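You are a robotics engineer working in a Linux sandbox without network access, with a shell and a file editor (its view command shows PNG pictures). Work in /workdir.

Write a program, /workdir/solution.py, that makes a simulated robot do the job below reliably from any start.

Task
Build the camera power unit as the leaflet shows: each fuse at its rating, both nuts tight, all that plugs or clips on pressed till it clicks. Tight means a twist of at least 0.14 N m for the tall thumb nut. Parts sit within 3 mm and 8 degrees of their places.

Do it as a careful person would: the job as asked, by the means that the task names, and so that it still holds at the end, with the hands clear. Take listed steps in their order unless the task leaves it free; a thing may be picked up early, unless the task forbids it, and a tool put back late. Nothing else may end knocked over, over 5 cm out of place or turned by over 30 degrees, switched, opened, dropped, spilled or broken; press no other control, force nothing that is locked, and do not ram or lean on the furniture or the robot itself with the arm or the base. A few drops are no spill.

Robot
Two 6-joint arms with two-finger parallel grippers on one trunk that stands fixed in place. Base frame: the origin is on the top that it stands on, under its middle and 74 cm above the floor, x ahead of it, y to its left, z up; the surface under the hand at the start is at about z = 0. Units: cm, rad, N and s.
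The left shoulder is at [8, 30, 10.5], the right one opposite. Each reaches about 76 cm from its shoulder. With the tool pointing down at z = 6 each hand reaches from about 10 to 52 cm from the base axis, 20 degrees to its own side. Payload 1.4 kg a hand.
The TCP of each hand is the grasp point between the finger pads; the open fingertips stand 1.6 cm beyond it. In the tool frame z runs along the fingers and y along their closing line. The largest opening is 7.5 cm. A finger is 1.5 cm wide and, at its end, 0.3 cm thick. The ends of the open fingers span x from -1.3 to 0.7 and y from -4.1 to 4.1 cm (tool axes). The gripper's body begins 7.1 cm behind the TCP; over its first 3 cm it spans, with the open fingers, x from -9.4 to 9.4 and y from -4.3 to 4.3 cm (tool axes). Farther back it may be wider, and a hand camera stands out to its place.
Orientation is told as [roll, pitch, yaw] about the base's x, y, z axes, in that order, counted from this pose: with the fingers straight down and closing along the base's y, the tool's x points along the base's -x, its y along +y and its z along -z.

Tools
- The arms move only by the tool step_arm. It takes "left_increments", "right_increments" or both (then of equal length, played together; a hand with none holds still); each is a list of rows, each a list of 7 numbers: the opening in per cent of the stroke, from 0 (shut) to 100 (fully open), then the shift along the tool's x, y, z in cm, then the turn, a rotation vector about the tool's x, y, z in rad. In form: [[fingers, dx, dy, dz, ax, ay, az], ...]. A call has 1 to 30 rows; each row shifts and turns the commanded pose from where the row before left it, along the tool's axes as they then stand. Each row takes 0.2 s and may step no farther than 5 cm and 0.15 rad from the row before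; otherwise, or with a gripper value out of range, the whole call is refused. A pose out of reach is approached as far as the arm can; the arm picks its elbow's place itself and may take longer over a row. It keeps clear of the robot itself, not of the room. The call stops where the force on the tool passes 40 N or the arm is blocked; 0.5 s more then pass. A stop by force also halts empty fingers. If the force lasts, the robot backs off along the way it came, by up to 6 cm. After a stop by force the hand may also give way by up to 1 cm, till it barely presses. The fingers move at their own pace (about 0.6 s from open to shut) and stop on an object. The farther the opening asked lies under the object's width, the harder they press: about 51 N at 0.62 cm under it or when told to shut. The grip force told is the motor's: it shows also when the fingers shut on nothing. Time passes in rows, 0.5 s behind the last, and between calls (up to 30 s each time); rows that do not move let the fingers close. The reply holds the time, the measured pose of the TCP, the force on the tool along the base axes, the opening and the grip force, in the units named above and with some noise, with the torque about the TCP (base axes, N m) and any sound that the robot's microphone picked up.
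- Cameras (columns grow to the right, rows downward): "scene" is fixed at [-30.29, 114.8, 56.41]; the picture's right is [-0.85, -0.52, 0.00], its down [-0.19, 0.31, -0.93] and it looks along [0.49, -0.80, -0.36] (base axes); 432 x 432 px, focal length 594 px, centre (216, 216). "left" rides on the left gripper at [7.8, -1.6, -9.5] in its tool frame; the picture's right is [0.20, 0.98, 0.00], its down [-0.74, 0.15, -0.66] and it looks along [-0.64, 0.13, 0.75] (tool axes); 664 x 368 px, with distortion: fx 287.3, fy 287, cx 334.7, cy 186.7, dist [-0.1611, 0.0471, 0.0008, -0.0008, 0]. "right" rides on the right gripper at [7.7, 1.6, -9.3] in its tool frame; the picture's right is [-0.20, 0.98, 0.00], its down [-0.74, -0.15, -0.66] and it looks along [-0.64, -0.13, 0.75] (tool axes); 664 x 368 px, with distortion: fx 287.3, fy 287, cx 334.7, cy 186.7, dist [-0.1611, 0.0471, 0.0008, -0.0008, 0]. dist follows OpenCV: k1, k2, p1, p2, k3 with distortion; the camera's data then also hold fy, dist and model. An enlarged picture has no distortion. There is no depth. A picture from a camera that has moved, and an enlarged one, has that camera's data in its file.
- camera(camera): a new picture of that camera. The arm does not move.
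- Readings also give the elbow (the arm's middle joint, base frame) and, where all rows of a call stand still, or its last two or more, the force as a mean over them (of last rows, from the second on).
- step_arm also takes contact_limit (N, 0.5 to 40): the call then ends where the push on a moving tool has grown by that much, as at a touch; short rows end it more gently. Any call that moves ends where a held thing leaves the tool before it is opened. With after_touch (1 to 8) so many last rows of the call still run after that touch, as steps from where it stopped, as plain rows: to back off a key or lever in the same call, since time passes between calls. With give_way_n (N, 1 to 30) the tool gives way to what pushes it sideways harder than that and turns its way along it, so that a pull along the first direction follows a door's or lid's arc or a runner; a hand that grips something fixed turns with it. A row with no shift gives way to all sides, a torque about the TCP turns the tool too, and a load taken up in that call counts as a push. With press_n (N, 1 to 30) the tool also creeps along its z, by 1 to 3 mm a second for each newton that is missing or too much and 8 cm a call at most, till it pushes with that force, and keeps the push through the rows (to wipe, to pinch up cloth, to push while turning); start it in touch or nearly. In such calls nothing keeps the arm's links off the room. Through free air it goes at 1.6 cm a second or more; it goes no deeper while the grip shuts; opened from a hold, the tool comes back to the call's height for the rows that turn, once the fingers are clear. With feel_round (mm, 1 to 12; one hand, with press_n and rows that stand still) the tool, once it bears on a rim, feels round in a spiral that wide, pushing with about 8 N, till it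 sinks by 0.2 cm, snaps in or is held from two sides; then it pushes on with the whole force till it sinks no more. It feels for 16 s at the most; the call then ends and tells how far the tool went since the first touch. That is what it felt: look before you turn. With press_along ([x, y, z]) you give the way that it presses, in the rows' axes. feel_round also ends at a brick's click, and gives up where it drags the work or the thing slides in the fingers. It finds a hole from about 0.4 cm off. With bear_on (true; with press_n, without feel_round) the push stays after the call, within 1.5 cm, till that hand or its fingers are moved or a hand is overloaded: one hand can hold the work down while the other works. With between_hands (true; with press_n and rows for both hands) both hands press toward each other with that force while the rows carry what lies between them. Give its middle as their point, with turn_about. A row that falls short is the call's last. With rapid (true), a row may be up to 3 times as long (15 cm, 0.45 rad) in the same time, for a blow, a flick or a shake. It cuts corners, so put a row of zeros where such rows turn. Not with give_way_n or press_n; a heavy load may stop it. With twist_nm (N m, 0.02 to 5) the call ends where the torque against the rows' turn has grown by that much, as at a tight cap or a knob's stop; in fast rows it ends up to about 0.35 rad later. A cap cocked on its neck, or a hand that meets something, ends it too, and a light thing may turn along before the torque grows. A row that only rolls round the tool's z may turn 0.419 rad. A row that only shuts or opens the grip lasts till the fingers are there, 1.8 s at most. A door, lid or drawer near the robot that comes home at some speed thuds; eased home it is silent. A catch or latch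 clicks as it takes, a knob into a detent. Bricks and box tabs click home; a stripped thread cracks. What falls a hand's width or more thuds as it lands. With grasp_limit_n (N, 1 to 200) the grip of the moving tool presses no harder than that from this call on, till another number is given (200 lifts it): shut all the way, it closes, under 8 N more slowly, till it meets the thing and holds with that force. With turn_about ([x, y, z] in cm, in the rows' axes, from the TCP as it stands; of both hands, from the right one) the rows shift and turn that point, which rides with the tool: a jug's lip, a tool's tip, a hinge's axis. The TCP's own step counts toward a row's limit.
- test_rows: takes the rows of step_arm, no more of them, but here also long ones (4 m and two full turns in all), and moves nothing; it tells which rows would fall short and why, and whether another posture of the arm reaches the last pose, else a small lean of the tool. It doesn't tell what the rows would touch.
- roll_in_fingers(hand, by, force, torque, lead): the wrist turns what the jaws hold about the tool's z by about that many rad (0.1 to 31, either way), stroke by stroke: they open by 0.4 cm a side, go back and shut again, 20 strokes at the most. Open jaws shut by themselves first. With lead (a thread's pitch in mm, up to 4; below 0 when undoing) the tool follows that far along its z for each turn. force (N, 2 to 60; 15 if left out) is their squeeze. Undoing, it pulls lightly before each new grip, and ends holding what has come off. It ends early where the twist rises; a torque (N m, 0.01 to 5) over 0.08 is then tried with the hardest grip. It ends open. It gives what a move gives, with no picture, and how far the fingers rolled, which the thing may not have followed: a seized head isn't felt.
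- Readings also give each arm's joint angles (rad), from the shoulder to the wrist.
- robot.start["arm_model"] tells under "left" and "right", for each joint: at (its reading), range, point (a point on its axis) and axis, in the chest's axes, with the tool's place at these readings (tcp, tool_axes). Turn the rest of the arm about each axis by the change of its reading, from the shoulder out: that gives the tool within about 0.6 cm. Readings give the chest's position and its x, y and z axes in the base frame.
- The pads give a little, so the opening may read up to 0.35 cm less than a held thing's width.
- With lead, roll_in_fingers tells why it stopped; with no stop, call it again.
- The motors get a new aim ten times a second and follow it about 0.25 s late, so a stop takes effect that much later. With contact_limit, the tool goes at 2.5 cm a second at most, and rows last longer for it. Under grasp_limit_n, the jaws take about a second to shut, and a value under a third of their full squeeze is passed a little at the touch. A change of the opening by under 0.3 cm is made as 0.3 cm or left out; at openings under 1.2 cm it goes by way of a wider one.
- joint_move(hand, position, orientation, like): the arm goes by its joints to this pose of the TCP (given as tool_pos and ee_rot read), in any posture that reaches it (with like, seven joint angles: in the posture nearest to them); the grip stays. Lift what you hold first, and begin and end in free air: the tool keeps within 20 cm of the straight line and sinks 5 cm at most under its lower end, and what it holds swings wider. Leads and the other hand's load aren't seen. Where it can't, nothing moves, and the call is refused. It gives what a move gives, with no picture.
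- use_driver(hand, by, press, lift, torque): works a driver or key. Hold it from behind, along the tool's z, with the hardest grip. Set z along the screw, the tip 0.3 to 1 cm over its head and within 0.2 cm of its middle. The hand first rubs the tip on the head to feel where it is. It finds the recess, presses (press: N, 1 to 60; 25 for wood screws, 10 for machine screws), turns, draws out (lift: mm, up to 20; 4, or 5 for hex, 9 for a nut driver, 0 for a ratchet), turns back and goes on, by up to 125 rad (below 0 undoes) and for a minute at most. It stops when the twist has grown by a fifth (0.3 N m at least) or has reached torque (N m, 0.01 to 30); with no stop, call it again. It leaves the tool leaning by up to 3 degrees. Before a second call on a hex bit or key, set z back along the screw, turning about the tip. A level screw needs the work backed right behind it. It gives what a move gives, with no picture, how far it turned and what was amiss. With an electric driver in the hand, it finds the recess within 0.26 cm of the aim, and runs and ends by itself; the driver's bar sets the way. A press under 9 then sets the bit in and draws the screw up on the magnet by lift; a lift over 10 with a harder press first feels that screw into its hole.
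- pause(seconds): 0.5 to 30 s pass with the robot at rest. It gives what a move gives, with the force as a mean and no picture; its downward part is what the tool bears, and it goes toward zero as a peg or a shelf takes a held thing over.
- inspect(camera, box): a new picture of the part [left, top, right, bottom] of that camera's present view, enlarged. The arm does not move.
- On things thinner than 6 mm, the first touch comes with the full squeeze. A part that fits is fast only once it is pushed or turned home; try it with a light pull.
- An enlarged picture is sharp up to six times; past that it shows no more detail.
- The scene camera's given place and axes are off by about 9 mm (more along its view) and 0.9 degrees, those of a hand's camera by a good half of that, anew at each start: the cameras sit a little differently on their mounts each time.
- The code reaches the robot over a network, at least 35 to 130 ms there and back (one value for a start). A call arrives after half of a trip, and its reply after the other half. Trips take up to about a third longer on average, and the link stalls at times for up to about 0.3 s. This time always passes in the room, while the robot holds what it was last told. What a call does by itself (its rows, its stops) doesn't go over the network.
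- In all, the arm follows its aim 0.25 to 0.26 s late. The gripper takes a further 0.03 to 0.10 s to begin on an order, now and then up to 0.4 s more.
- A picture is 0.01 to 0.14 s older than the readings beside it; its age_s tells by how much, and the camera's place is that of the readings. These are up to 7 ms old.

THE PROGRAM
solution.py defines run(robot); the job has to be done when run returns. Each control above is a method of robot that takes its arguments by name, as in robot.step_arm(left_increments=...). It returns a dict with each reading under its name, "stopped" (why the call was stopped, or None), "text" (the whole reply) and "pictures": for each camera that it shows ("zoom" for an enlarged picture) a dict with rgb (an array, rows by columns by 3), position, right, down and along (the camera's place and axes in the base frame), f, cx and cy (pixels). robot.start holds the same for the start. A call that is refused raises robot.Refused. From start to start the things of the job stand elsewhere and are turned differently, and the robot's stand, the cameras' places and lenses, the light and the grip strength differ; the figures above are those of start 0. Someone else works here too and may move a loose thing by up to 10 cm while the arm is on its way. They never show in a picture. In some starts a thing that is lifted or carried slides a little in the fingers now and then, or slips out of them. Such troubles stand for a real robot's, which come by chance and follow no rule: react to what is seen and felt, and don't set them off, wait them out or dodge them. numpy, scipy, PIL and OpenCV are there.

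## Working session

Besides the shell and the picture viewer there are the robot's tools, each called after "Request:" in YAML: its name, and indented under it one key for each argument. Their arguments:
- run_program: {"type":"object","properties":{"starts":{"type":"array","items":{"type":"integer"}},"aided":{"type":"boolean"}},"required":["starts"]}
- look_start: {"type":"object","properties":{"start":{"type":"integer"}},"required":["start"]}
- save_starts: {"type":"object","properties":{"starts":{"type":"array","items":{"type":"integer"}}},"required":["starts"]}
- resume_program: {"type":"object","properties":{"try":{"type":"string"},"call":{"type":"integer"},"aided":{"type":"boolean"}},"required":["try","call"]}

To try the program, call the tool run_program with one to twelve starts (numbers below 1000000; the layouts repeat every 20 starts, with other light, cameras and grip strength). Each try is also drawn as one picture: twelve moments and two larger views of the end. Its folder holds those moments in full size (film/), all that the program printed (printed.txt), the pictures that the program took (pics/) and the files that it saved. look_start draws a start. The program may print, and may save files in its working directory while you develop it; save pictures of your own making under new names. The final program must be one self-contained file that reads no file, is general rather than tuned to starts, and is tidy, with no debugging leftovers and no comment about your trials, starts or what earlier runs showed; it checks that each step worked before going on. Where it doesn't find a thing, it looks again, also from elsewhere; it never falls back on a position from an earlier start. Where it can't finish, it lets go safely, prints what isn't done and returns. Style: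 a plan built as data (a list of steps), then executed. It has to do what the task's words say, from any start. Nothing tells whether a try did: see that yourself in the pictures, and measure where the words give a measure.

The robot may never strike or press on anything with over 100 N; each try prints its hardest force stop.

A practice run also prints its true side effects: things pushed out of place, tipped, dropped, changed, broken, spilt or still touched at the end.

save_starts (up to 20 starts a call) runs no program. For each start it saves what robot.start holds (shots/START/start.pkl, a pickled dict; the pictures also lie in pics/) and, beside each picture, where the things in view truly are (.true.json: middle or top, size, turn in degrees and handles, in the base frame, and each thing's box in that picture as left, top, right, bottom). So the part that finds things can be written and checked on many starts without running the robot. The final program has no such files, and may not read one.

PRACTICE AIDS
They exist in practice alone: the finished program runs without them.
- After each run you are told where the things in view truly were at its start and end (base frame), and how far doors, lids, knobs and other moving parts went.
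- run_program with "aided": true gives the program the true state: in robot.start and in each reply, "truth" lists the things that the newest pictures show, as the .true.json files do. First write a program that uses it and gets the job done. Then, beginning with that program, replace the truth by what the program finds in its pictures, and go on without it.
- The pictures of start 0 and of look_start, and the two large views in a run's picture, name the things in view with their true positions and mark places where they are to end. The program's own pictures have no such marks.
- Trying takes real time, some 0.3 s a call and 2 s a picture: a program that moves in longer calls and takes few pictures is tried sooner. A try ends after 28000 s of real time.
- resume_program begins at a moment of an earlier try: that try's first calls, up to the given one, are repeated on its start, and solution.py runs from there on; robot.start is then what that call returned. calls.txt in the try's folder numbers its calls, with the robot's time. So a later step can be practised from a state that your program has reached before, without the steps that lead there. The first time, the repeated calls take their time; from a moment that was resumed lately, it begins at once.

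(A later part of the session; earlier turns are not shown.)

```bash
cd /workdir/dev; sed -n '1915,2290p' tidy.py | cut -c1-220
```

```text
        bump = np.maximum(ground - moved[..., 2], 0).max(1)
        clutter = np.mean([np.minimum(under.height(moved, level) - ground.min(1, keepdims=True), 2) for level in (5, 6, 7)], (0, 2))
        clutter += 0.02 * lengths + 9 * (np.maximum.accumulate(bump) > bump[0] + 0.06) + 9 * (lengths < 1)
        clutter += 0.06 * np.min([awkwardness(arm, moved.mean(1)) for arm in arms], 0)
        behind = part.middle + heading * (((points - part.middle) @ heading).min() - 0.55)
        behind[2] = max(under.height(behind, 4) + 0.1, points[:, 2].min()) + 0.1
        if behind[2] < points[:, 2].max() - 0.25 and clutter.min() < 9:
            shoves.append((clutter.min() + RANDOM.uniform(0, 0.1 * part.misses), behind, heading, lengths[clutter.argmin()] + 0.3))
    for _, tip, heading, length in sorted(shoves, key=lambda shove: shove[0]):
        facing = [rot(Z * (math.atan2(heading[1], heading[0]) + yaw)) for yaw in np.arange(-9, 9) * math.pi / 9 if abs(math.cos(yaw)) < 0.6]
        turns = np.array([turn @ rot(Y * lean) @ rot(X * cant) @ TOOL_DOWN
                          for turn in facing for lean in (0, -0.25, 0.25, -0.5, 0.5) for cant in (0, -0.3, 0.3)])
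        tools = poses(turns, tip + Z * 0.6 * np.abs(turns[:, 2, :1]) - turns @ FINGERTIP)
        stages = [(over, 0.3 * Z)] + [(under, share * length * heading + 0.2 * Z) for share in (0.3, 0.65, 1)]
        costs = {arm: sum(strain(arm, shift(by) @ tools, np.full(len(tools), -0.5), relief, False, HOVER) for relief, by in stages)
                 + 8 * np.abs(turns[:, 2, 0]) for arm in arms}
        arm = min(costs, key=lambda arm: costs[arm].min())
        if np.isfinite(costs[arm].min()):
            return arm, tools[costs[arm].argmin()], heading * length
    raise Trouble("there is no room to grip it or to shove it")


def plan_stroke(arms, part, seat):
    """The arm and the tool poses of the longest clockwise turn about a nut in its seat."""
    yaws, strokes = np.array([spin(-Z * k * STROKE_STEP) for k in range(48)]), []
    for arm, lean in itertools.product(arms, np.arange(-5, 6) * 0.13):
        turn = rot(Y * lean) @ TOOL_DOWN
        tip = Z * (part.body.high[2] - 0.8 + 0.55 * abs(lean)) + 0.25 * turn[:, 2] * (1, 1, 0)
        tools = seat @ yaws @ pose(turn, tip - turn @ FINGERTIP)
        fits = np.isfinite(strain(arm, tools, np.full(48, NUT_WIDTH + 0.6), arm.scene.relief(part), True, HOVER))
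        runs = np.array([np.argmin(np.r_[np.roll(fits, -k), False]) for k in range(48)])
        count = min(runs.max(), 26)
        strokes.append((count - 8 * abs(lean), arm, np.roll(tools, -runs.argmax() - (runs.max() - count) // 2, 0)[:count]))
    _, arm, tools = max(strokes, key=lambda stroke: stroke[0])
    if len(tools) < 6:
        raise Trouble("there is no room to turn it")
    return arm, tools


# ======================================================================== getting to know the scene


def all_parts():
    """The things of the job, those first that are the hardest to mistake."""
    kinds = [("fuse guard", GUARD), ("battery", BATTERY), ("relay", RELAY), *[("terminal block", TERMINAL)] * 4,
             *[("thumb nut", NUT)] * 2, ("supply module", MODULE), ("tamper contact", TAMPER), ("buzzer", BUZZER),
             *[(f"{amps} A fuse", FUSES[amps]) for amps in (3, 10, 5)], ("battery clip", CLIP), ("2 A fuse", FUSES[2])]
    return [Part(name, kind) for name, kind in kinds]


class Lookout:
    """The two arms as the eyes of the job."""

    def __init__(self, robot):
        self.robot, self.scene = robot, Scene(all_parts())
        self.arms = left, right = Arm(robot, self.scene, "left"), Arm(robot, self.scene, "right")
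        left.other, right.other = right, left

    def get_bearings(self):
        for arm in self.arms:
            self.find_chassis(arm)
        for arm in self.arms:
            self.make_room(arm)
            self.tour(arm, np.array([(-4, 3, PCB_TOP), (3, -3, PCB_TOP)]), 3, 3)
            if not any(arm.find_fingers() for _ in range(3)):
                raise Trouble(f"the {arm.side} fingers were not seen")
        base = nudged(self.arms[0].linkage.foot, self.arms[0].linkage.errors[:6]) @ inv(self.arms[0].foot)
        self.scene.scenery.append((TRUNK, base))
        self.scene.place_chassis(EYE)

    def find_chassis(self, arm):
        """From postures that are safe wherever it stands."""
        inward = -np.sign(arm.foot[1, 3])
        turns = np.array([rot((x, y, z)) for x in (-0.1, 0, 0.1) for y in (-0.1, 0, 0.1) for z in (-0.15, 0, 0.15)])
        for x, y, yaw in ((23, 16, 0.7), (20, 15, 0.4), (26, 17, 1.0), (19, 18, 0.8)):
            goal = backward(inv(arm.foot) @ pose(tool_turn(0, -0.1, inward * yaw), (x, -inward * y, 17)))
            if not arm.follow(forward(np.linspace(backward(arm.aim), goal, 12)[1:])[0]):
                continue
            view = arm.look()
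            guess = guesses([Clues(view, CHASSIS, CHASSIS.middle, 11, [])], CHASSIS, turns, CHASSIS.middle, 11, Relief([]))[0][1]
            off = view.on_level(view.project(apply(guess, CHASSIS.middle)), CHASSIS.middle[2]) - CHASSIS.middle
            arm.expose(view.moved(shift(-off)))
            sight = turn_onto(Z, unit(view.eye))
            starts = [EYE, EYE, EYE, *[shift(-off) @ guess] * 2]
            found = max((fit([view], self.scene.bench, at, spread_of(at, (0.45, 0.45, 1.3), 0.05, CHASSIS.middle, sight), [(TABLE, EYE)], 500)
                         for at in starts), key=lambda f: f.support)
            if found.support > 0.27:
                arm.linkage.foot = shift(-off) @ arm.linkage.foot
                arm.linkage.learn(view.q, view.moved(inv(found.at)).at, found.spread)
                return
        raise Trouble("the chassis was not found")

    @staticmethod
    def make_room(arm):
        """Park the other arm, high up and swung outward."""
        other = arm.other
        parked = np.array([0.45 * np.sign(other.foot[1, 3]), -0.25, 1.25, 1.35, 0, 0])
        if other.stride(other.q, parked) > 3:
            other.travel(parked)

    @staticmethod
    def tour(arm, targets, times, most, near=20, far=29):
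        """Views from a few postures, in which each target shows so many times."""
        q, cameras, shown = arm.vantages(targets, near, far)
        wanted, fresh, views = np.full(len(targets), float(times)), np.ones(len(q)), []
        for _ in range(most):
            gain = shown @ wanted ** 2 / len(targets) * fresh
            if len(q) == 0 or gain.max() < 0.01:
                break
            best = np.argmax(gain / (150 + arm.stride(q, arm.q)))
            fresh *= np.clip(np.linalg.norm(cameras[:, :3, 3] - cameras[best, :3, 3], axis=1) / 12, 0, 1)
            try:
                arm.travel(q[best])
            except Trouble:
                continue
            view = arm.look()
            if arm.anchor(view) or len(arm.linkage.sightings) > 3:
                wanted = np.maximum(wanted - shown[best], 0)
                views.append(view)
        return views

    def survey(self, around=None):
        """Views of the room round a place, or of all the room that parts may lie in."""
        targets = np.array([(x, y, 0.0) for x in range(-24, 19, 3) for y in range(-45, 46, 3)])
        targets[:, 2] = self.scene.bare.height(targets)
        targets = targets[self.scene.fixed.height(targets, 5) < 4]
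        if around is None:
            shares = [(arm, targets[targets[:, 1] * arm.foot[1, 3] >= 0], 8) for arm in self.arms[::-1]]
        else:
            shares = [(self.by_nearness(around)[0], targets[np.argsort(np.linalg.norm(targets - around, axis=1))[:45]], 4)]
        views = []
        for arm, targets, most in shares:
            self.make_room(arm)
            views += self.tour(arm, targets, 2, most)
        return views

    def take_stock(self):
        """Find all parts, so that the arms can keep clear of them."""
        views = self.survey()
        for part in self.scene.parts:
            merit, at = (self.scene.suspects(part, views, 4) or [(0, None)])[0]
            part.at, part.doubted = at if merit > 0.7 * LIKELY else None, merit < CLEAR
        for view in views:
            self.scene.watch(view, view.own)
        self.clear_up_doubts()
        self.scene.unknown = 0.0

    def clear_up_doubts(self):
        """Find out where the parts are that may not be where they were thought to be."""
        for part in self.scene.parts:
            if part.doubted:
                with contextlib.suppress(Trouble):
                    self.locate(part, 2)
                part.doubted = False
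        self.scene.upset = False

    def by_nearness(self, place):
        return sorted(self.arms, key=lambda arm: norm(arm.linkage.foot[:3, 3] - place))

    def close_ups(self, place, radius, faces=lambda: [Z]):
        """Enlarged views of a place, each from another side, and if possible onto one of the faces."""
        for arm in self.by_nearness(place):
            top = place + Z * max(self.scene.relief().height(place) - place[2], 0)
            self.make_room(arm)
            q, cameras, shown = arm.vantages(top[None], 12 + radius, 19 + radius, 5000)
            q, sides = q[shown[:, 0]], unit(cameras[shown[:, 0], :3, 3] - place)
            novelty = 1 - 0.5 * np.abs(sides[:, 2] - 0.8)
            for _ in range(min(len(q), 6)):
                facing = np.clip((sides @ np.transpose(faces())).max(1), 0.15, 0.6)
                best = np.argmax(novelty * facing / (100 + arm.stride(q, arm.q)))
                novelty *= np.clip(np.linalg.norm(sides - sides[best], axis=1), 0, 1)
                try:
                    arm.travel(q[best])
                except Trouble:
                    continue
                arm.anchor(arm.look())
                yield arm.look(place, radius)

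    def examine(self, part, guess):
        """Look from close by whether a part lies about there, and how. True if it does."""
        scene, kind, body = self.scene, part.kind, part.body
        part.at, part.doubted, place, reach = guess, True, apply(guess, body.middle), 0.4 + 0.25 * body.radius
        views, ranking, votes, marked = [], [(0, guess)], [], kind.telltale is not None

        def telltales():
            return [(ranking[0][1] @ turn)[:3, :3] @ kind.telltale for turn in (EYE, kind.twin)] if marked else [Z]

        def side(a, b):
            """1 if two poses are the same, -1 if they are twins."""
            return int(scene.same(kind, a, b, 1, 0.5)) - int(marked and scene.same(kind, a @ kind.twin, b, 1, 0.5))

        for view in itertools.islice(self.close_ups(place, body.radius + reach, telltales), 4):
            views.append(view)
            found = scene.recognise(part, [view], place, reach, [guess])
            rivals = [at for _, at in distinct(found[:3] + ranking[:3], kind.alike, 4)]
            ranking = distinct([scene.weigh(part, at, views) for at in rivals + [rivals[0] @ kind.twin] * marked], kind.alike, 4)
            merit, best = ranking[0]
            lead = merit - max([m for m, at in ranking if not side(best, at)], default=0)
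            if marked:
                votes.append((best, scene.contest(part, best, view)))
            vote = sum(side(best, at) * v for at, v in votes) + 0.5 * sum(merit - m for m, at in ranking if side(best, at) < 0)
            if merit < 0.6 * SURE and len(views) > 1 or merit > SURE and lead * len(views) > 0.12 and abs(vote) >= 0.3 * marked:
                break
        part.sure = ranking[0][0] > 0.9 * SURE
        part.at = scene.settled(part, best @ kind.twin if vote < 0 else best, views[-1].eye) if part.sure else None
        part.last_seen, part.doubted = place, False
        scene.mistaken += [] if part.sure else [(kind, place)]
        return part.sure

    def read_ratings(self):
        """The rating that is printed beside each fuse holder."""
        evidence = np.zeros((len(ROW_Y), len(FUSES)))
        orders = np.array(list(itertools.permutations(range(len(FUSES)))))
        for view in self.close_ups(np.array([LABEL_X, np.mean(ROW_Y), PCB_TOP]), 6.5):
            matches = np.array([label_matches(view, y, FUSES) for y in ROW_Y])
            evidence += matches * (matches.max(1, keepdims=True) > 0.8)
            totals = evidence[np.arange(len(ROW_Y)), orders].sum(1)
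            if np.diff(np.sort(totals))[-1] > 0.08:
                return [list(FUSES)[i] for i in orders[totals.argmax()]]
        raise Trouble("the ratings on the circuit board could not be read")

    def locate(self, part, searches=6):
        """Make sure where and how a part lies; if it is lost, look for it near by and all over, in turn."""
        if part.sure or part.at is not None and self.examine(part, part.at):
            return
        unknown, self.scene.unknown = self.scene.unknown, max(self.scene.unknown, min(1 + part.body.radius, 7))
        try:
            for search in range(searches):
                views = self.survey(None if search % 2 else part.last_seen)
                if any(merit > 0.6 * LIKELY and self.examine(part, at) for merit, at in self.scene.suspects(part, views, 5)[:3]):
                    return
        finally:
            self.scene.unknown = unknown
            self.scene.mistaken = [(kind, place) for kind, place in self.scene.mistaken if kind is not part.kind]
        raise Trouble(f"the {part.name} was not found")


# ======================================================================== handling the parts

TRIES, PATIENCE = 30, 4200  # for one part, and seconds for the job
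THREAD_LENGTH, PITCH, TIGHT = 0.55, 0.088, 0.25
DOWNWARD = np.array([yaw @ rot(Y * lean) @ TOOL_DOWN for yaw in YAWS for lean in (-0.3, 0, 0.3)])
PUSHES = ((9, 0), (16, 0), (22, 0), (26, 0), (30, 0), (30, 0.05), (34, 0), (34, 0.04))  # N, and rad of rocking


class Worker(Lookout):
    def carry_out(self, plan):
        """Work at the first step that is not done, till all are."""
        while to_do := [step for step in plan if not step.part.seated]:
            part, place = to_do[0]
            if part.tries == TRIES or max(arm.reply["time_s"] for arm in self.arms) > PATIENCE:
                raise Trouble(f"the {part.name} could not be brought to its place")
            part.tries += 1
            try:
                self.advance(part, place)
            except (Trouble, ValueError) as trouble:
                print(f"{part.name}: {trouble}")
                self.recover()
                part.sure, part.misses = part.seated, part.misses + 1
            self.clear_up_doubts()

    def advance(self, part, place):
        """Bring a part nearer to its seat, or fasten it there."""
        seat = self.scene.chassis @ shift(place)
        if part.at is None and part.last_seen is not None and norm((part.last_seen - seat[:3, 3])[:2]) < 2.5:
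            part.at = seat
        self.locate(part)
        seat = self.scene.chassis @ shift(place)
        if self.stands_in(part, seat):
            return self.fasten(part, seat)
        holds = plan_holds(self.arms, part, seat) if part.misses % 4 < 3 else []
        if not holds:
            part.misses += 1
            return self.shove(part)
        used = holds[:1 + (holds[0].sunk is None)]
        try:
            self.take(used[0])
            if len(used) > 1:
                self.hand_over(*used)
            self.put(used[-1], np.allclose(used[-1].goal[:, 3], seat[:, 3]))
        except Trouble:
            part.shunned += 0.5 * sum(hold.similar for hold in used)
            raise

    def stands_in(self, part, seat):
        """Whether a part is in its seat, if not yet all the way down, and it is worth fastening it there."""
        height = part.at[2, 3] - seat[2, 3]
        most = min(part.kind.entry + 0.05, 1.0) if part.kind.fastening and not part.presses else 0.25
        aside = 0.25 if part.presses else 0.4
        return height < most and part.presses < 2 and self.scene.same(part.kind, part.at, shift(height * Z) @ seat, aside, 0.15)

    def fasten(self, part, seat):
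        if part.kind.fastening == "click":
            self.press_home(part, seat)
        elif part.kind.fastening == "thread":
            self.screw_down(part, seat)
        self.scene.seat(part, seat)

    def recover(self):
        """Lift the hands clear and empty them."""
        for arm in self.arms:
            with contextlib.suppress(Trouble):
                if not self.still_held(arm) and arm.opening == 0 and arm.gap > 0.2:
                    arm.open_to(arm.gap + 0.8)
                self.lift_clear(arm)
        for arm, attempt in itertools.product(self.arms, range(6)):
            if self.still_held(arm):
                with contextlib.suppress(Trouble):
                    self.lift_clear(arm)
                    self.set_down(arm, 0.3 + attempt) if attempt < 5 else self.lower_load(arm)

    def withdraw(self):
        """Leave the work, with empty hands."""
        for arm in self.arms:
            with contextlib.suppress(Trouble):
                self.recover()
                self.make_room(arm)

    @staticmethod
    def lift_clear(arm, gap=None):
        """Lift a hand till it is clear of everything, also with the fingers at another gap."""
        for _ in range(3):
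            if not all(arm.free(arm.posture(arm.tool)[None], 0.0, 5, 0.3, some)[0] for some in (None, gap)):
                arm.rise(1.5)

    def shove(self, part):
        """Move a part that lies too cramped to be gripped."""
        arm, tool, way = plan_shove(self.arms, part)
        self.hover(arm, shift(Z * np.ptp(apply(part.at, part.body.corners)[:, 2])) @ tool, 0)
        view, found = self.sight(arm, part, part.at, 0.15, 0.03)
        part.sure = False
        if found.support < 0.16:
            raise Trouble("it does not lie where it was seen")
        tool = shift((apply(self.scene.settled(part, found.at, view.eye), part.body.middle) - part.middle) * (1, 1, 0)) @ tool
        arm.glide(tool)
        part.at = shift(way * (1 - 0.3 / norm(way))) @ part.at
        arm.follow([arm.aim_for(shift(share * way) @ tool) for share in (0.25, 0.5, 0.75, 1)], 0.3, contact_limit=15)
        arm.slide(shift(-0.2 * unit(way) + 0.2 * Z) @ arm.tool, shift(HOVER * Z) @ arm.tool)

    # ---- seeing

    def sight(self, arm, part, at, along, about, axes=np.eye(3)):
        """Fit a part that is expected at a pose in a new enlarged view."""
        view = arm.look(apply(at, part.body.middle), part.body.radius + 2 * np.max(along) + 0.2)
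        view.own = [own for own in view.own if own[0] is not part.body]
        around, spread = self.scene.ground + self.scene.solids(part), spread_of(at, along, about, part.body.middle, axes)
        found = max((fit([view], part.body, at, spread * share, around) for share in (1, 1, 0.25)), key=lambda f: f.support)
        return view, found

    @staticmethod
    def still_held(arm):
        """Whether the load is still between the fingers; if not, it counts as lost."""
        hold = arm.load
        if hold and arm.gap < 0.45 * hold.width:
            hold.part.last_seen, arm.load = arm.tool[:3, 3] * (1, 1, 0), None
        return arm.load is not None

    def check_hold(self, arm, along, about):
        """See how the load sits in the fingers; gives the view. Unless little doubt is given, it may have turned far."""
        hold, part = arm.load, arm.load.part
        if not self.still_held(arm):
            raise Trouble("it slipped out of the fingers")
        view = arm.look(apply(arm.tool @ hold.at, part.body.middle), part.body.radius + 0.8)
        at, around, pads = arm.tool @ hold.at, self.scene.ground + self.scene.solids(), apply(inv(hold.at), 0.8 * Z)

        def fitted(along, about, turned=0.0):
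            guess = at @ shift(pads) @ spin(turned * hold.at[1, :3]) @ shift(-pads)
            spread = spread_of(guess, (along, 0.05, min(along, 0.02 + along ** 2)), (0.02, about, 0.02), pads,
                               arm.tool[:3, :3] @ turn_onto(Z, -TO_CAMERA))
            return fit([view], part.body, guess, spread, around)

        found = max((fitted(along * share, about * share) for share in (1, 1, 0.5)), key=lambda f: f.support)
        if found.support < max(0.8 * hold.support, 0.25):
            turns = (0, 0, 0, 0.35, -0.35, 0.7, -0.7)[:7 if about > 0.03 else 2]
            rivals = [found] + [wide for wide in (fitted(0.3, 0.2, turned) for turned in turns)
                                if norm(apply(wide.at, pads) - apply(at, pads)) < 0.9]
```

```bash
cd /workdir/dev; sed -n '2290,2670p' tidy.py | cut -c1-220
```

```text
                                if norm(apply(wide.at, pads) - apply(at, pads)) < 0.9]
            found = max(rivals, key=lambda f: f.support * f.count ** 0.5 * (0.05 + painted_share(view, part.body, f.at)) ** 2
                        * (1.3 if f is rivals[0] else 1))
        seen = inv(arm.tool) @ found.at
        if found.support > 0.2:
            hold.at, hold.support = seen, found.support
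        if part.kind is GUARD and self.scene.contest(part, arm.tool @ hold.at, view) < -2.5:
            hold.at = hold.at @ GUARD.twin
            raise Trouble("it is held the wrong way up")
        return view

    # ---- taking

    def hover(self, arm, tool, gap):
        """Bring an empty hand over a pose, and see where it truly is."""
        self.make_room(arm)
        self.lift_clear(arm, gap)
        arm.open_to(gap)
        arm.travel_to(shift(HOVER * way_out(tool)) @ tool)
        self.check_scene(arm)

    def check_scene(self, arm):
        arm.anchor(arm.look())
        if self.scene.upset:
            raise Trouble("something has been moved")

    def take(self, hold):
        arm, part, grip = hold.arm, hold.part, inv(hold.at)
        room = np.cumprod([self.scene.relief(part).clear(apply(hold.start @ grip, hand_points(open_gap(hold.width, room))), HAND_LEVELS + room - 1)
                           for room in (1, 2)]).sum()
        self.hover(arm, hold.start @ grip, open_gap(hold.width, room))
        lying = max(part.at @ part.kind.alike, key=lambda at: (at * hold.start)[:3, :3].sum())
        view, found = self.sight(arm, part, lying, 0.15, (0.03, 0.03, 0.06))
        part.sure, self.scene.snapped = False, False
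        if found.support < 0.16:
            raise Trouble("it does not lie where it was seen")
        before, sight = part.middle, unit(view.eye - part.middle)
        part.at = self.scene.settled(part, found.at, view.eye, False)
        part.at = shift(np.clip(1 - sight[2] / 0.6, 0, 0.7) * ((before - part.middle) @ sight) * sight) @ part.at
        tool = part.at @ inv(lying) @ hold.start @ grip
        arm.glide(tool, way_out(tool), stop=-0.1)
        self.grip(hold, part.at)
        upright, part.at = part.at[2, 2] > 0.95, None
        if upright:
            arm.slide(shift((part.kind.entry + 0.5) * Z) @ arm.tool, pace=0.7)
        arm.rise(HOVER - 1.0 * upright)
        self.check_hold(arm, 0.15, 0.1)

    @staticmethod
    def grip(hold, at, slack=0.4):
        """Shut the fingers on a part that is at this pose; they square it up and draw it to their middle."""
        arm, planned, held = hold.arm, inv(hold.at)[:3, 3], inv(hold.arm.tool) @ at
        held = shift(0.6 * Z) @ pose(turn_onto(held[:3, :3] @ hold.at[1, :3], Y)) @ shift(-0.6 * Z) @ held
        arm.open_to(0, grasp_limit_n=hold.part.kind.squeeze)
        if abs(arm.gap - hold.width + 0.08) > slack or arm.gap < 0.45 * hold.width:
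            arm.open_to(max(open_gap(hold.width, 1), arm.gap + 0.6))
            arm.slide(arm.tool @ shift(-HOVER * Z))
            raise Trouble("the grip missed it")
        hold.at, arm.load = shift(-apply(held, planned)[1] * Y) @ held, hold

    def hand_over(self, give, take):
        giver, taker = give.arm, take.arm
        giver.travel_to(give.goal @ inv(give.at))
        giver.anchor(giver.look())
        self.check_hold(giver, 0.06, 0.04)
        taker.open_to(open_gap(take.width, 1))
        taker.travel_to(giver.tool @ give.at @ inv(take.at) @ shift(-4 * Z), room=0.5)
        try:
            self.reach_for(give, take, 0.08)
        except Trouble:
            self.check_hold(giver, 0.1, 0.1)
            taker.slide(giver.tool @ give.at @ inv(take.at) @ shift(-4 * Z))
            self.reach_for(give, take, 0.3)
        giver.load = None
        giver.open_to(open_gap(give.width, 0))
        giver.slide(giver.tool @ shift(-5 * Z))
        self.check_hold(taker, 0.15, 0.05)
        self.make_room(taker)

    def reach_for(self, give, take, deeper):
        """Grip the load of the other hand."""
        giver, taker, part = give.arm, take.arm, give.part
        taker.anchor(taker.look())
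        at = giver.tool @ give.at
        found = self.sight(taker, part, at, (0.2, 0.2, 0.01), 0.03, turn_onto(Z, unit(taker.camera[:3, 3] - apply(at, part.body.middle))))[1]
        if found.support < 0.15:
            raise Trouble("the other hand did not see it")
        tool, giver.drift = found.at @ inv(take.at), found.at @ inv(at) @ giver.drift
        for back in (2.5, 1.5):
            taker.slide(tool @ shift(-back * Z))
        if abs((giver.tool[:3, :3] @ TO_CAMERA) @ (taker.tool[:3, :3] @ TO_CAMERA)) < 0.38:
            self.guide(giver, taker)
        taker.glide(tool, -tool[:3, 2], 1.2, -deeper)
        self.grip(take, found.at, 0.16)

    def guide(self, giver, taker):
        """The taker sees poorly how far off the load is, so the giver looks where the taker's fingers are."""
        view, fingers = giver.look(apply(taker.tool, 0.5 * Z), 2.8), Body(finger_pieces(taker.gap, FINGER[:3]))
        view.own = [giver.hand_solid(False), *giver.carried()]
        spread = spread_of(taker.tool, (0.1, 0.1, 0.3), 0.008, FINGERTIP, taker.tool[:3, :3] @ turn_onto(Z, -TO_CAMERA))
        found = max((fit([view], fingers, taker.tool, spread * share, self.scene.ground + self.scene.solids()) for share in (1, 1, 0.25)),
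                    key=lambda f: f.support)
        if found.support > 0.3 and found.count > 40:
            taker.drift = found.at @ inv(taker.tool) @ taker.drift

    # ---- putting

    def put(self, hold, for_good=False):
        """Bring the load to the goal of its hold and let it go there."""
        arm, part, kind = hold.arm, hold.part, hold.part.kind
        self.make_room(arm)
        arm.travel_to(shift(max(HOVER, hold.sunk * kind.entry + 1) * Z) @ hold.goal @ inv(hold.at))
        self.check_scene(arm) if hold.sunk else arm.anchor(arm.look())
        self.check_hold(arm, 0.06, 0.04)
        self.check_room(arm)
        if hold.sunk:
            self.insert(arm, kind.fastening if for_good else None)
        else:
            with contextlib.suppress(Trouble):
                arm.glide(hold.goal @ inv(hold.at), Z, 0.8, -0.1)
        self.let_go(arm)
        if for_good and kind.fastening == "click" and self.scene.snapped:
            return self.scene.seat(part, hold.goal)
        view, found = self.sight(arm, part, part.at, 0.15, 0.05)
        if found.support > 0.2:
            part.at = found.at if for_good else self.scene.settled(part, found.at, view.eye)
            part.sure = bool(kind.fastening) if for_good else np.allclose(hold.falls, EYE) and (hold.sunk or kind.lean(part.at) < 0.05)

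    def set_down(self, arm, chance):
        """Put the load down on a free spot, so that it lies steadily if that can be."""
        hold, part = arm.load, arm.load.part
        free, anyhow = spots(self.arms, part, arm.tool[:3, 3]), []
        for spot, turn in itertools.product(free, DOWNWARD):
            at = pose(turn) @ hold.at
            lowest = min(apply(at, part.body.corners)[:, 2].min(), (FINGER_POINTS @ turn[2]).min() - 0.3)
            anyhow.append(shift(spot - apply(at, part.body.middle) * (1, 1, 0) - lowest * Z) @ at)
        places = np.array(anyhow + [at for spot in free for at in lying_poses(part, spot, YAWS)])
        tools = places @ inv(hold.at)
        costs = strain(arm, tools, np.full(len(places), hold.width), self.scene.relief(), False, HOVER)
        costs += 2.5 * (np.arange(len(costs)) < len(anyhow)) + 8 * np.maximum(tools[:, 2, 2] + 0.7, 0) + RANDOM.uniform(0, chance, len(costs))
        if np.isinf(costs).all():
            raise Trouble("there is no room to put it down")
        hold.goal, hold.falls, hold.sunk = places[costs.argmin()], EYE, False
        self.put(hold)
        part.sure = False

    def lower_load(self, arm):
        """Let the load go right here, as low as the hand can get."""
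        tools = np.array([shift(-depth * Z) @ arm.tool for depth in np.arange(0, 40, 0.3)])
        arm.slide(tools[max(arm.free(arm.linkage.joints(tools), 0.0, 2, 0.0).argmin() - 1, 0)])
        self.let_go(arm)

    @staticmethod
    def let_go(arm):
        hold = arm.load
        hold.part.at, hold.part.presses, arm.load = hold.falls @ arm.tool @ hold.at, 0, None
        arm.open_to(open_gap(hold.width, 0))
        depth = apply(hold.part.at, hold.part.body.corners)[:, 2].max() - apply(arm.tool, FINGERTIP)[2]
        arm.rise(np.clip(depth + 1, HOVER, 4.5))

    def check_room(self, arm):
        """Make sure that the hand still has room at the goal, as the load now sits in it."""
        hold = arm.load
        tool = shift(0.2 * Z) @ hold.goal @ inv(hold.at)
        fits = self.scene.relief().clear(apply(tool, hand_points(hold.width)), np.maximum(HAND_LEVELS - 2, 0))
        if not fits or not arm.reaches(arm.linkage.joints(tool), -0.06) or norm(step_between(arm.tool, tool)[3:]) > 0.45:
            raise Trouble("it has slid in the fingers")

    def take_bearing(self, arm):
        """See the load and the bench round its goal in one picture."""
        view = self.check_hold(arm, 0.04, 0.02)
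        spread = spread_of(EYE, 0.06, 0.004, arm.load.goal[:3, 3])
        found = fit([view], self.scene.bench, EYE, spread, [(TABLE, EYE), *self.scene.solids(), *arm.carried()])
        if found.support > 0.2:
            arm.drift = inv(found.at) @ arm.drift

    def line_up(self, arm, aside):
        """Bring the load just over its socket, by what the camera shows of both."""
        hold = arm.load
        for over in (0.8, 0.25, 0.25, 0.25):
            goal = shift(aside + (hold.part.kind.entry + over) * Z) @ hold.goal
            arm.approach(goal @ inv(hold.at))
            self.take_bearing(arm)
            self.check_room(arm)
            if over < 0.5 and norm((arm.tool @ hold.at - goal)[:2, 3]) < 0.07:
                return

    @staticmethod
    def height(arm):
        """How far the load is over its goal."""
        hold = arm.load
        return (arm.tool @ hold.at)[2, 3] - hold.goal[2, 3]

    def bear(self, arm, level, force=0.0, stir=0.0, aside=np.zeros(3)):
        """Aim the load at a level over its goal, with more force or after circling about; gives the height that it comes to."""
        hold = arm.load
        goal = shift(aside + max(level, -0.25) * Z) @ hold.goal
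        circle = [shift(stir * math.cos(a), stir * math.sin(a), 0) @ goal @ spin(Z * 0.05 * stir * math.sin(2 * a))
                  for a in np.arange(10 * (stir > 0)) * math.pi / 3]
        arm.follow([arm.aim_for(at @ inv(hold.at), force) for at in circle + [goal]], 1.5 if force or stir else 0.3)
        if not self.still_held(arm):
            raise Trouble("it slipped out of the fingers")
        return self.height(arm)

    def sink(self, arm, rest):
        """Let the load down under a light push, if it will go to the height where it should rest."""
        height, stirs, aside, hold = self.height(arm), [0.3, 0.55], np.zeros(3), arm.load
        while True:
            before, height = height, self.bear(arm, max(height - 0.85, rest - 0.4), aside=aside)
            while height > max(before - 0.4, rest + 0.25) and stirs:
                height = self.bear(arm, min(height, before) - 0.5, stir=stirs.pop(0))
            if height > before - 0.4 or height < rest + 0.2:
                return
            aside = np.clip(aside - 0.6 * (arm.tool @ hold.at - hold.goal)[:3, 3] * (1, 1, 0), -0.25, 0.25)

    def has_entered(self, arm, rest, attempt):
        """Whether the load is plainly in its socket; None where the free way in is too short to tell, but it may be."""
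        hold, kind = arm.load, arm.load.part.kind
        self.take_bearing(arm)
        at, way = arm.tool @ hold.at, kind.entry - rest
        sight, off = unit(arm.camera[:3, 3] - at[:3, 3]), at[:3, 3] - hold.goal[:3, 3] - rest * Z
        if norm(off[:2]) > 0.45 or not self.scene.same(kind, at, hold.goal, 9, 0.15):
            return False
        if off[2] < (0.55 * min(way, 1 + 0.4 * attempt) if way > 0.3 else -0.25):
            return True
        return None if way < 0.3 and norm(off - np.clip(off @ sight, -0.35, 0.35) * sight) < 0.22 else False

    def learn_from_rim(self, arm):
        """A picture tells poorly how far off the load is; the height at which it bears on the socket's rim tells it."""
        hold, at = arm.load, arm.tool @ arm.load.at
        sight, over = unit(arm.camera[:3, 3] - at[:3, 3]), self.height(arm) - hold.part.kind.entry
        if -0.35 < over < 0.7:
            hold.at = inv(arm.tool) @ shift(np.clip(-0.7 * over / max(sight[2], 0.3), -0.3, 0.3) * sight) @ at

    def push(self, arm, tool, foot):
        """Press straight down along the upright through a tool pose, ever harder and rocking about a foot, until there is a click."""
        unloaded, most, point = arm.drift, arm.strength(tool), apply(tool, arm.point)
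        for force, rock in dict.fromkeys((min(force, most), rock) for force, rock in PUSHES):
            before = arm.tool
            level = shift(Z * (apply(before, arm.point) - point)[2])
            tilts = [spin(rock * (X * math.cos(a) + Y * math.sin(a))) for a in np.arange(12 * (rock > 0)) * math.pi / 5]
            aims = [arm.aim_for(level @ shift(foot) @ tilt @ shift(-foot) @ tool, force) for tilt in tilts + [EYE]]
            if not arm.follow(aims + aims[-1:], 1.5):
                arm.drift = unloaded
                return
            if not self.scene.snapped:
                arm.anchor_under_load(before)
            off = apply(arm.tool, arm.point) - point
            if self.scene.snapped or norm(off[:2]) > 0.45 or off[2] < -0.5:
                break
        arm.drift = unloaded
        arm.follow([arm.aim_for(shift(Z * (not self.scene.snapped) * max(off[2], 0)) @ tool, 1.0)] * 2, 1.5)

    def insert(self, arm, fastening):
        """Put the load into its socket, and push it in as hard as the arm can with this hold."""
        hold, kind, pushes = arm.load, arm.load.part.kind, 0
        rest = {"click": kind.rest, "thread": THREAD_LENGTH, None: 0.0}[fastening]
        for attempt in range(7):
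            self.line_up(arm, RANDOM.normal(0, 0.02 * attempt, 3) * (1, 1, 0))
            self.sink(arm, rest)
            entered = self.has_entered(arm, rest, attempt)
            if fastening == "click" and not self.scene.snapped and (entered is None or entered and arm.strength(arm.tool) > 22):
                self.push(arm, hold.goal @ inv(hold.at), hold.goal[:3, 3])
                pushes += 1
                if not self.scene.snapped:
                    entered = self.has_entered(arm, rest, attempt)
                    entered = entered or entered is None and pushes > 2 and arm.strength(arm.tool) < 26
            if self.scene.snapped:
                return
            if not entered:
                self.learn_from_rim(arm)
                arm.follow([arm.aim_for(shift(np.clip(kind.entry + 0.8 - self.height(arm), 0.8, kind.entry + 1) * Z) @ arm.tool)], 0.5)
            if entered or fastening == "click" and self.height(arm) < kind.entry - 0.1:
                self.bear(arm, self.height(arm), 1.0)
                return
            self.check_hold(arm, 0.08, 0.06)
        raise Trouble("it does not go in")

    def screw_down(self, part, seat):
        """Turn a nut that stands on its stud, stroke by stroke, till it is tight."""
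        arm, tools = plan_stroke(self.arms, part, seat)
        height, gap = np.clip(part.at[2, 3] - seat[2, 3], 0, THREAD_LENGTH), NUT_WIDTH + 1.6
        self.hover(arm, shift(height * Z) @ tools[0], gap)
        arm.slide(shift((height + 0.9) * Z) @ tools[0])
        part.sure = False
        for stroke in range(int(100 / STROKE_STEP / len(tools))):
            if stroke % 4 == 0:
                height += 0.5 * (self.nut_height(arm, part, seat, height) - height)
            way = shift(height * Z) @ tools
            for _ in range(2):
                if arm.slide(way[0], pace=0.7) and norm(apply(arm.tool, FINGERTIP) - apply(way[0], FINGERTIP)) < 0.25:
                    break
            arm.open_to(0, grasp_limit_n=30)
            if abs(arm.gap - NUT_WIDTH) > 0.4:
                raise Trouble("the grip missed it")
            turned = arm.follow([arm.aim_for(tool, 1.0) for tool in way[1:-3]], twist_nm=0.15)
            step, twists = np.einsum("kij,ij->k", way[:-3, :3, :3], arm.tool[:3, :3]).argmax(), [0, 0]
            if (not turned or arm.twist > 0.7 * TIGHT) and arm.gap > NUT_WIDTH - 0.4:
                arm.open_to(0, grasp_limit_n=200)
                for k, step in enumerate((step + 2, step + 3)):
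                    arm.follow([arm.aim_for(way[step])] * 3, 0.3)
                    twists[k] = arm.twist
            arm.open_to(gap)
            if np.mean(twists) > TIGHT:
                height = self.nut_height(arm, part, seat, height)
                arm.rise(HOVER)
                if height > 0.3:
                    raise Trouble("it binds before it is down")
                return
            arm.slide(*way[step::-1], pace=4)
            height = max(height - PITCH * step * STROKE_STEP / (2 * math.pi), 0)
        raise Trouble("it does not get tight")

    def nut_height(self, arm, part, seat, expected):
        arm.anchor(arm.look())
        found = self.sight(arm, part, shift(expected * Z) @ seat, 0.15, 0.03)[1]
        if found.support < 0.16 or norm((found.at - seat)[:2, 3]) > 0.5:
            raise Trouble("it is not on its stud")
        part.at = shift(np.clip(found.at[2, 3] - seat[2, 3], 0, THREAD_LENGTH) * Z) @ seat
        return part.at[2, 3] - seat[2, 3]

    def press_home(self, part, seat):
        """Press on a part from above, with shut fingers, until it clicks."""
        top = seat[:3, 3] + Z * (part.body.high[2] + (part.at - seat)[2, 3])
        tools = poses(DOWNWARD, top - DOWNWARD @ FINGERTIP)
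        costs = {arm: strain(arm, shift(0.6 * Z) @ tools, np.zeros(len(tools)), self.scene.relief(), False, HOVER) for arm in self.arms}
        costs = {arm: cost + 30 / arm.strength(tools) + RANDOM.uniform(0, 0.3 * part.presses, len(cost)) for arm, cost in costs.items()}
        arm = min(costs, key=lambda arm: costs[arm].min())
        if np.isinf(costs[arm].min()):
            raise Trouble("there is no room to press on it")
        tool = tools[costs[arm].argmin()]
        self.hover(arm, tool, 0)
        arm.glide(tool, Z, 1.2, 0.3)
        arm.follow([arm.aim_for(shift(-0.35 * Z) @ tool)], 0.3)
        part.presses, part.sure = part.presses + 1, False
        self.push(arm, shift(Z * (seat - part.at)[2, 3]) @ tool, seat[:3, 3])
        arm.rise(HOVER)
        if not self.scene.snapped and not part.clicked:
            raise Trouble("it does not click")


# ======================================================================== the job

Step = collections.namedtuple("Step", "part place")


def make_plan(parts, ratings):
    """The steps of the leaflet in their order: which part goes to which place in the chassis."""
    steps = [("supply module", (4.6, 5.7, FLOOR_TOP)),
             *(("thumb nut", (x, y, FLOOR_TOP + 0.2)) for x, y in STUDS),
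             ("relay", (-5.5, -3.8, 2.9)),
             ("buzzer", (-1.4, -3.8, 2.9)),
             ("tamper contact", (5.0, -4.0, 2.4)),
             *((f"{amps} A fuse", (FUSE_X, y, 3.3)) for amps, y in zip(ratings, ROW_Y)),
             ("fuse guard", (FUSE_X, 5.1, PCB_TOP)),
             *(("terminal block", (TERMINAL_X, y, 3.0)) for y in ROW_Y),
             ("battery", (0.0, -9.4, FLOOR_TOP)),
             ("battery clip", (0.0, -9.4, 6.68))]
    stock = {name: iter([part for part in parts if part.name == name]) for name, _ in steps}
    return [Step(next(stock[name]), place) for name, place in steps]


def run(robot):
    worker = Worker(robot)
    try:
        worker.get_bearings()
        worker.take_stock()
        worker.carry_out(make_plan(worker.scene.parts, worker.read_ratings()))
    except Trouble as trouble:
        print(f"Stopped: {trouble}. Not done:", ", ".join(part.name for part in worker.scene.parts if not part.seated))
    worker.withdraw()
```

```bash
cd /workdir/dev; cp -r ../src ../src_bak13; grep -n "def ask" -A8 ../src/f_move.py; grep -n "Refused" -B4 -A4 ../src/*.py | head -40; head -5 ../src/a_geom.py; cat ed.py; cat ../src/k_job.py | tail -12
```

```text
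39:    def ask(self, control, **arguments):
40-        reply = getattr(self.robot, control)(**arguments)
41-        self.scene.listen(reply["text"], self)
42-        note("    said", self.side, said(reply)[:500], control)
43-        return reply
44-
45-    @property
46-    def tool(self):
47-        return self.drift @ self.linkage.tools(self.q)
../src/f_move.py-166-        rows = [[self.opening, *map(float, step_between(a, b))] for a, b in zip(chain, chain[1:])]
../src/f_move.py-167-        for first in range(0, len(rows), 30):
../src/f_move.py-168-            try:
../src/f_move.py-169-                self.take(self.ask("step_arm", **{self.side + "_increments": rows[first:first + 30]}, **options))
../src/f_move.py:170:            except self.robot.Refused as refusal:
../src/f_move.py-171-                self.aim = chain[first]
../src/f_move.py-172-                raise Trouble(f"a move was refused: {refusal}") from refusal
../src/f_move.py-173-            if "would meet the robot" in self.reply["text"]:
../src/f_move.py-174-                self.barred.append(self.linkage.shape(self.q))
import collections
import contextlib
import functools
import itertools
import math
def _p(p):
    if not p.endswith(('.py','.md','.sh')): p+='.py'
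    return '/workdir/'+(p if '/' in p else 'src/'+p)
def sub(p,*pairs):
    p=_p(p);s=open(p).read()
    for a,b in zip(pairs[::2],pairs[1::2]):
        assert s.count(a)==1,(p,a,s.count(a))
        s=s.replace(a,b)
    open(p,'w').write(s)
def span(p,a,b,new):
    """replace from a up to (not including) b"""
    p=_p(p);s=open(p).read()
    assert s.count(a)==1,(p,a,s.count(a))
    i=s.index(a);j=s.index(b,i+1) if b else len(s)
    open(p,'w').write(s[:i]+new+s[j:])
    return [Step(next(stock[name]), place) for name, place in steps]


def run(robot):
    worker = Worker(robot)
    try:
        worker.get_bearings()
        worker.take_stock()
        worker.carry_out(make_plan(worker.scene.parts, worker.read_ratings()))
    except Trouble as trouble:
        print(f"Stopped: {trouble}. Not done:", ", ".join(part.name for part in worker.scene.parts if not part.seated))
    worker.withdraw()
```

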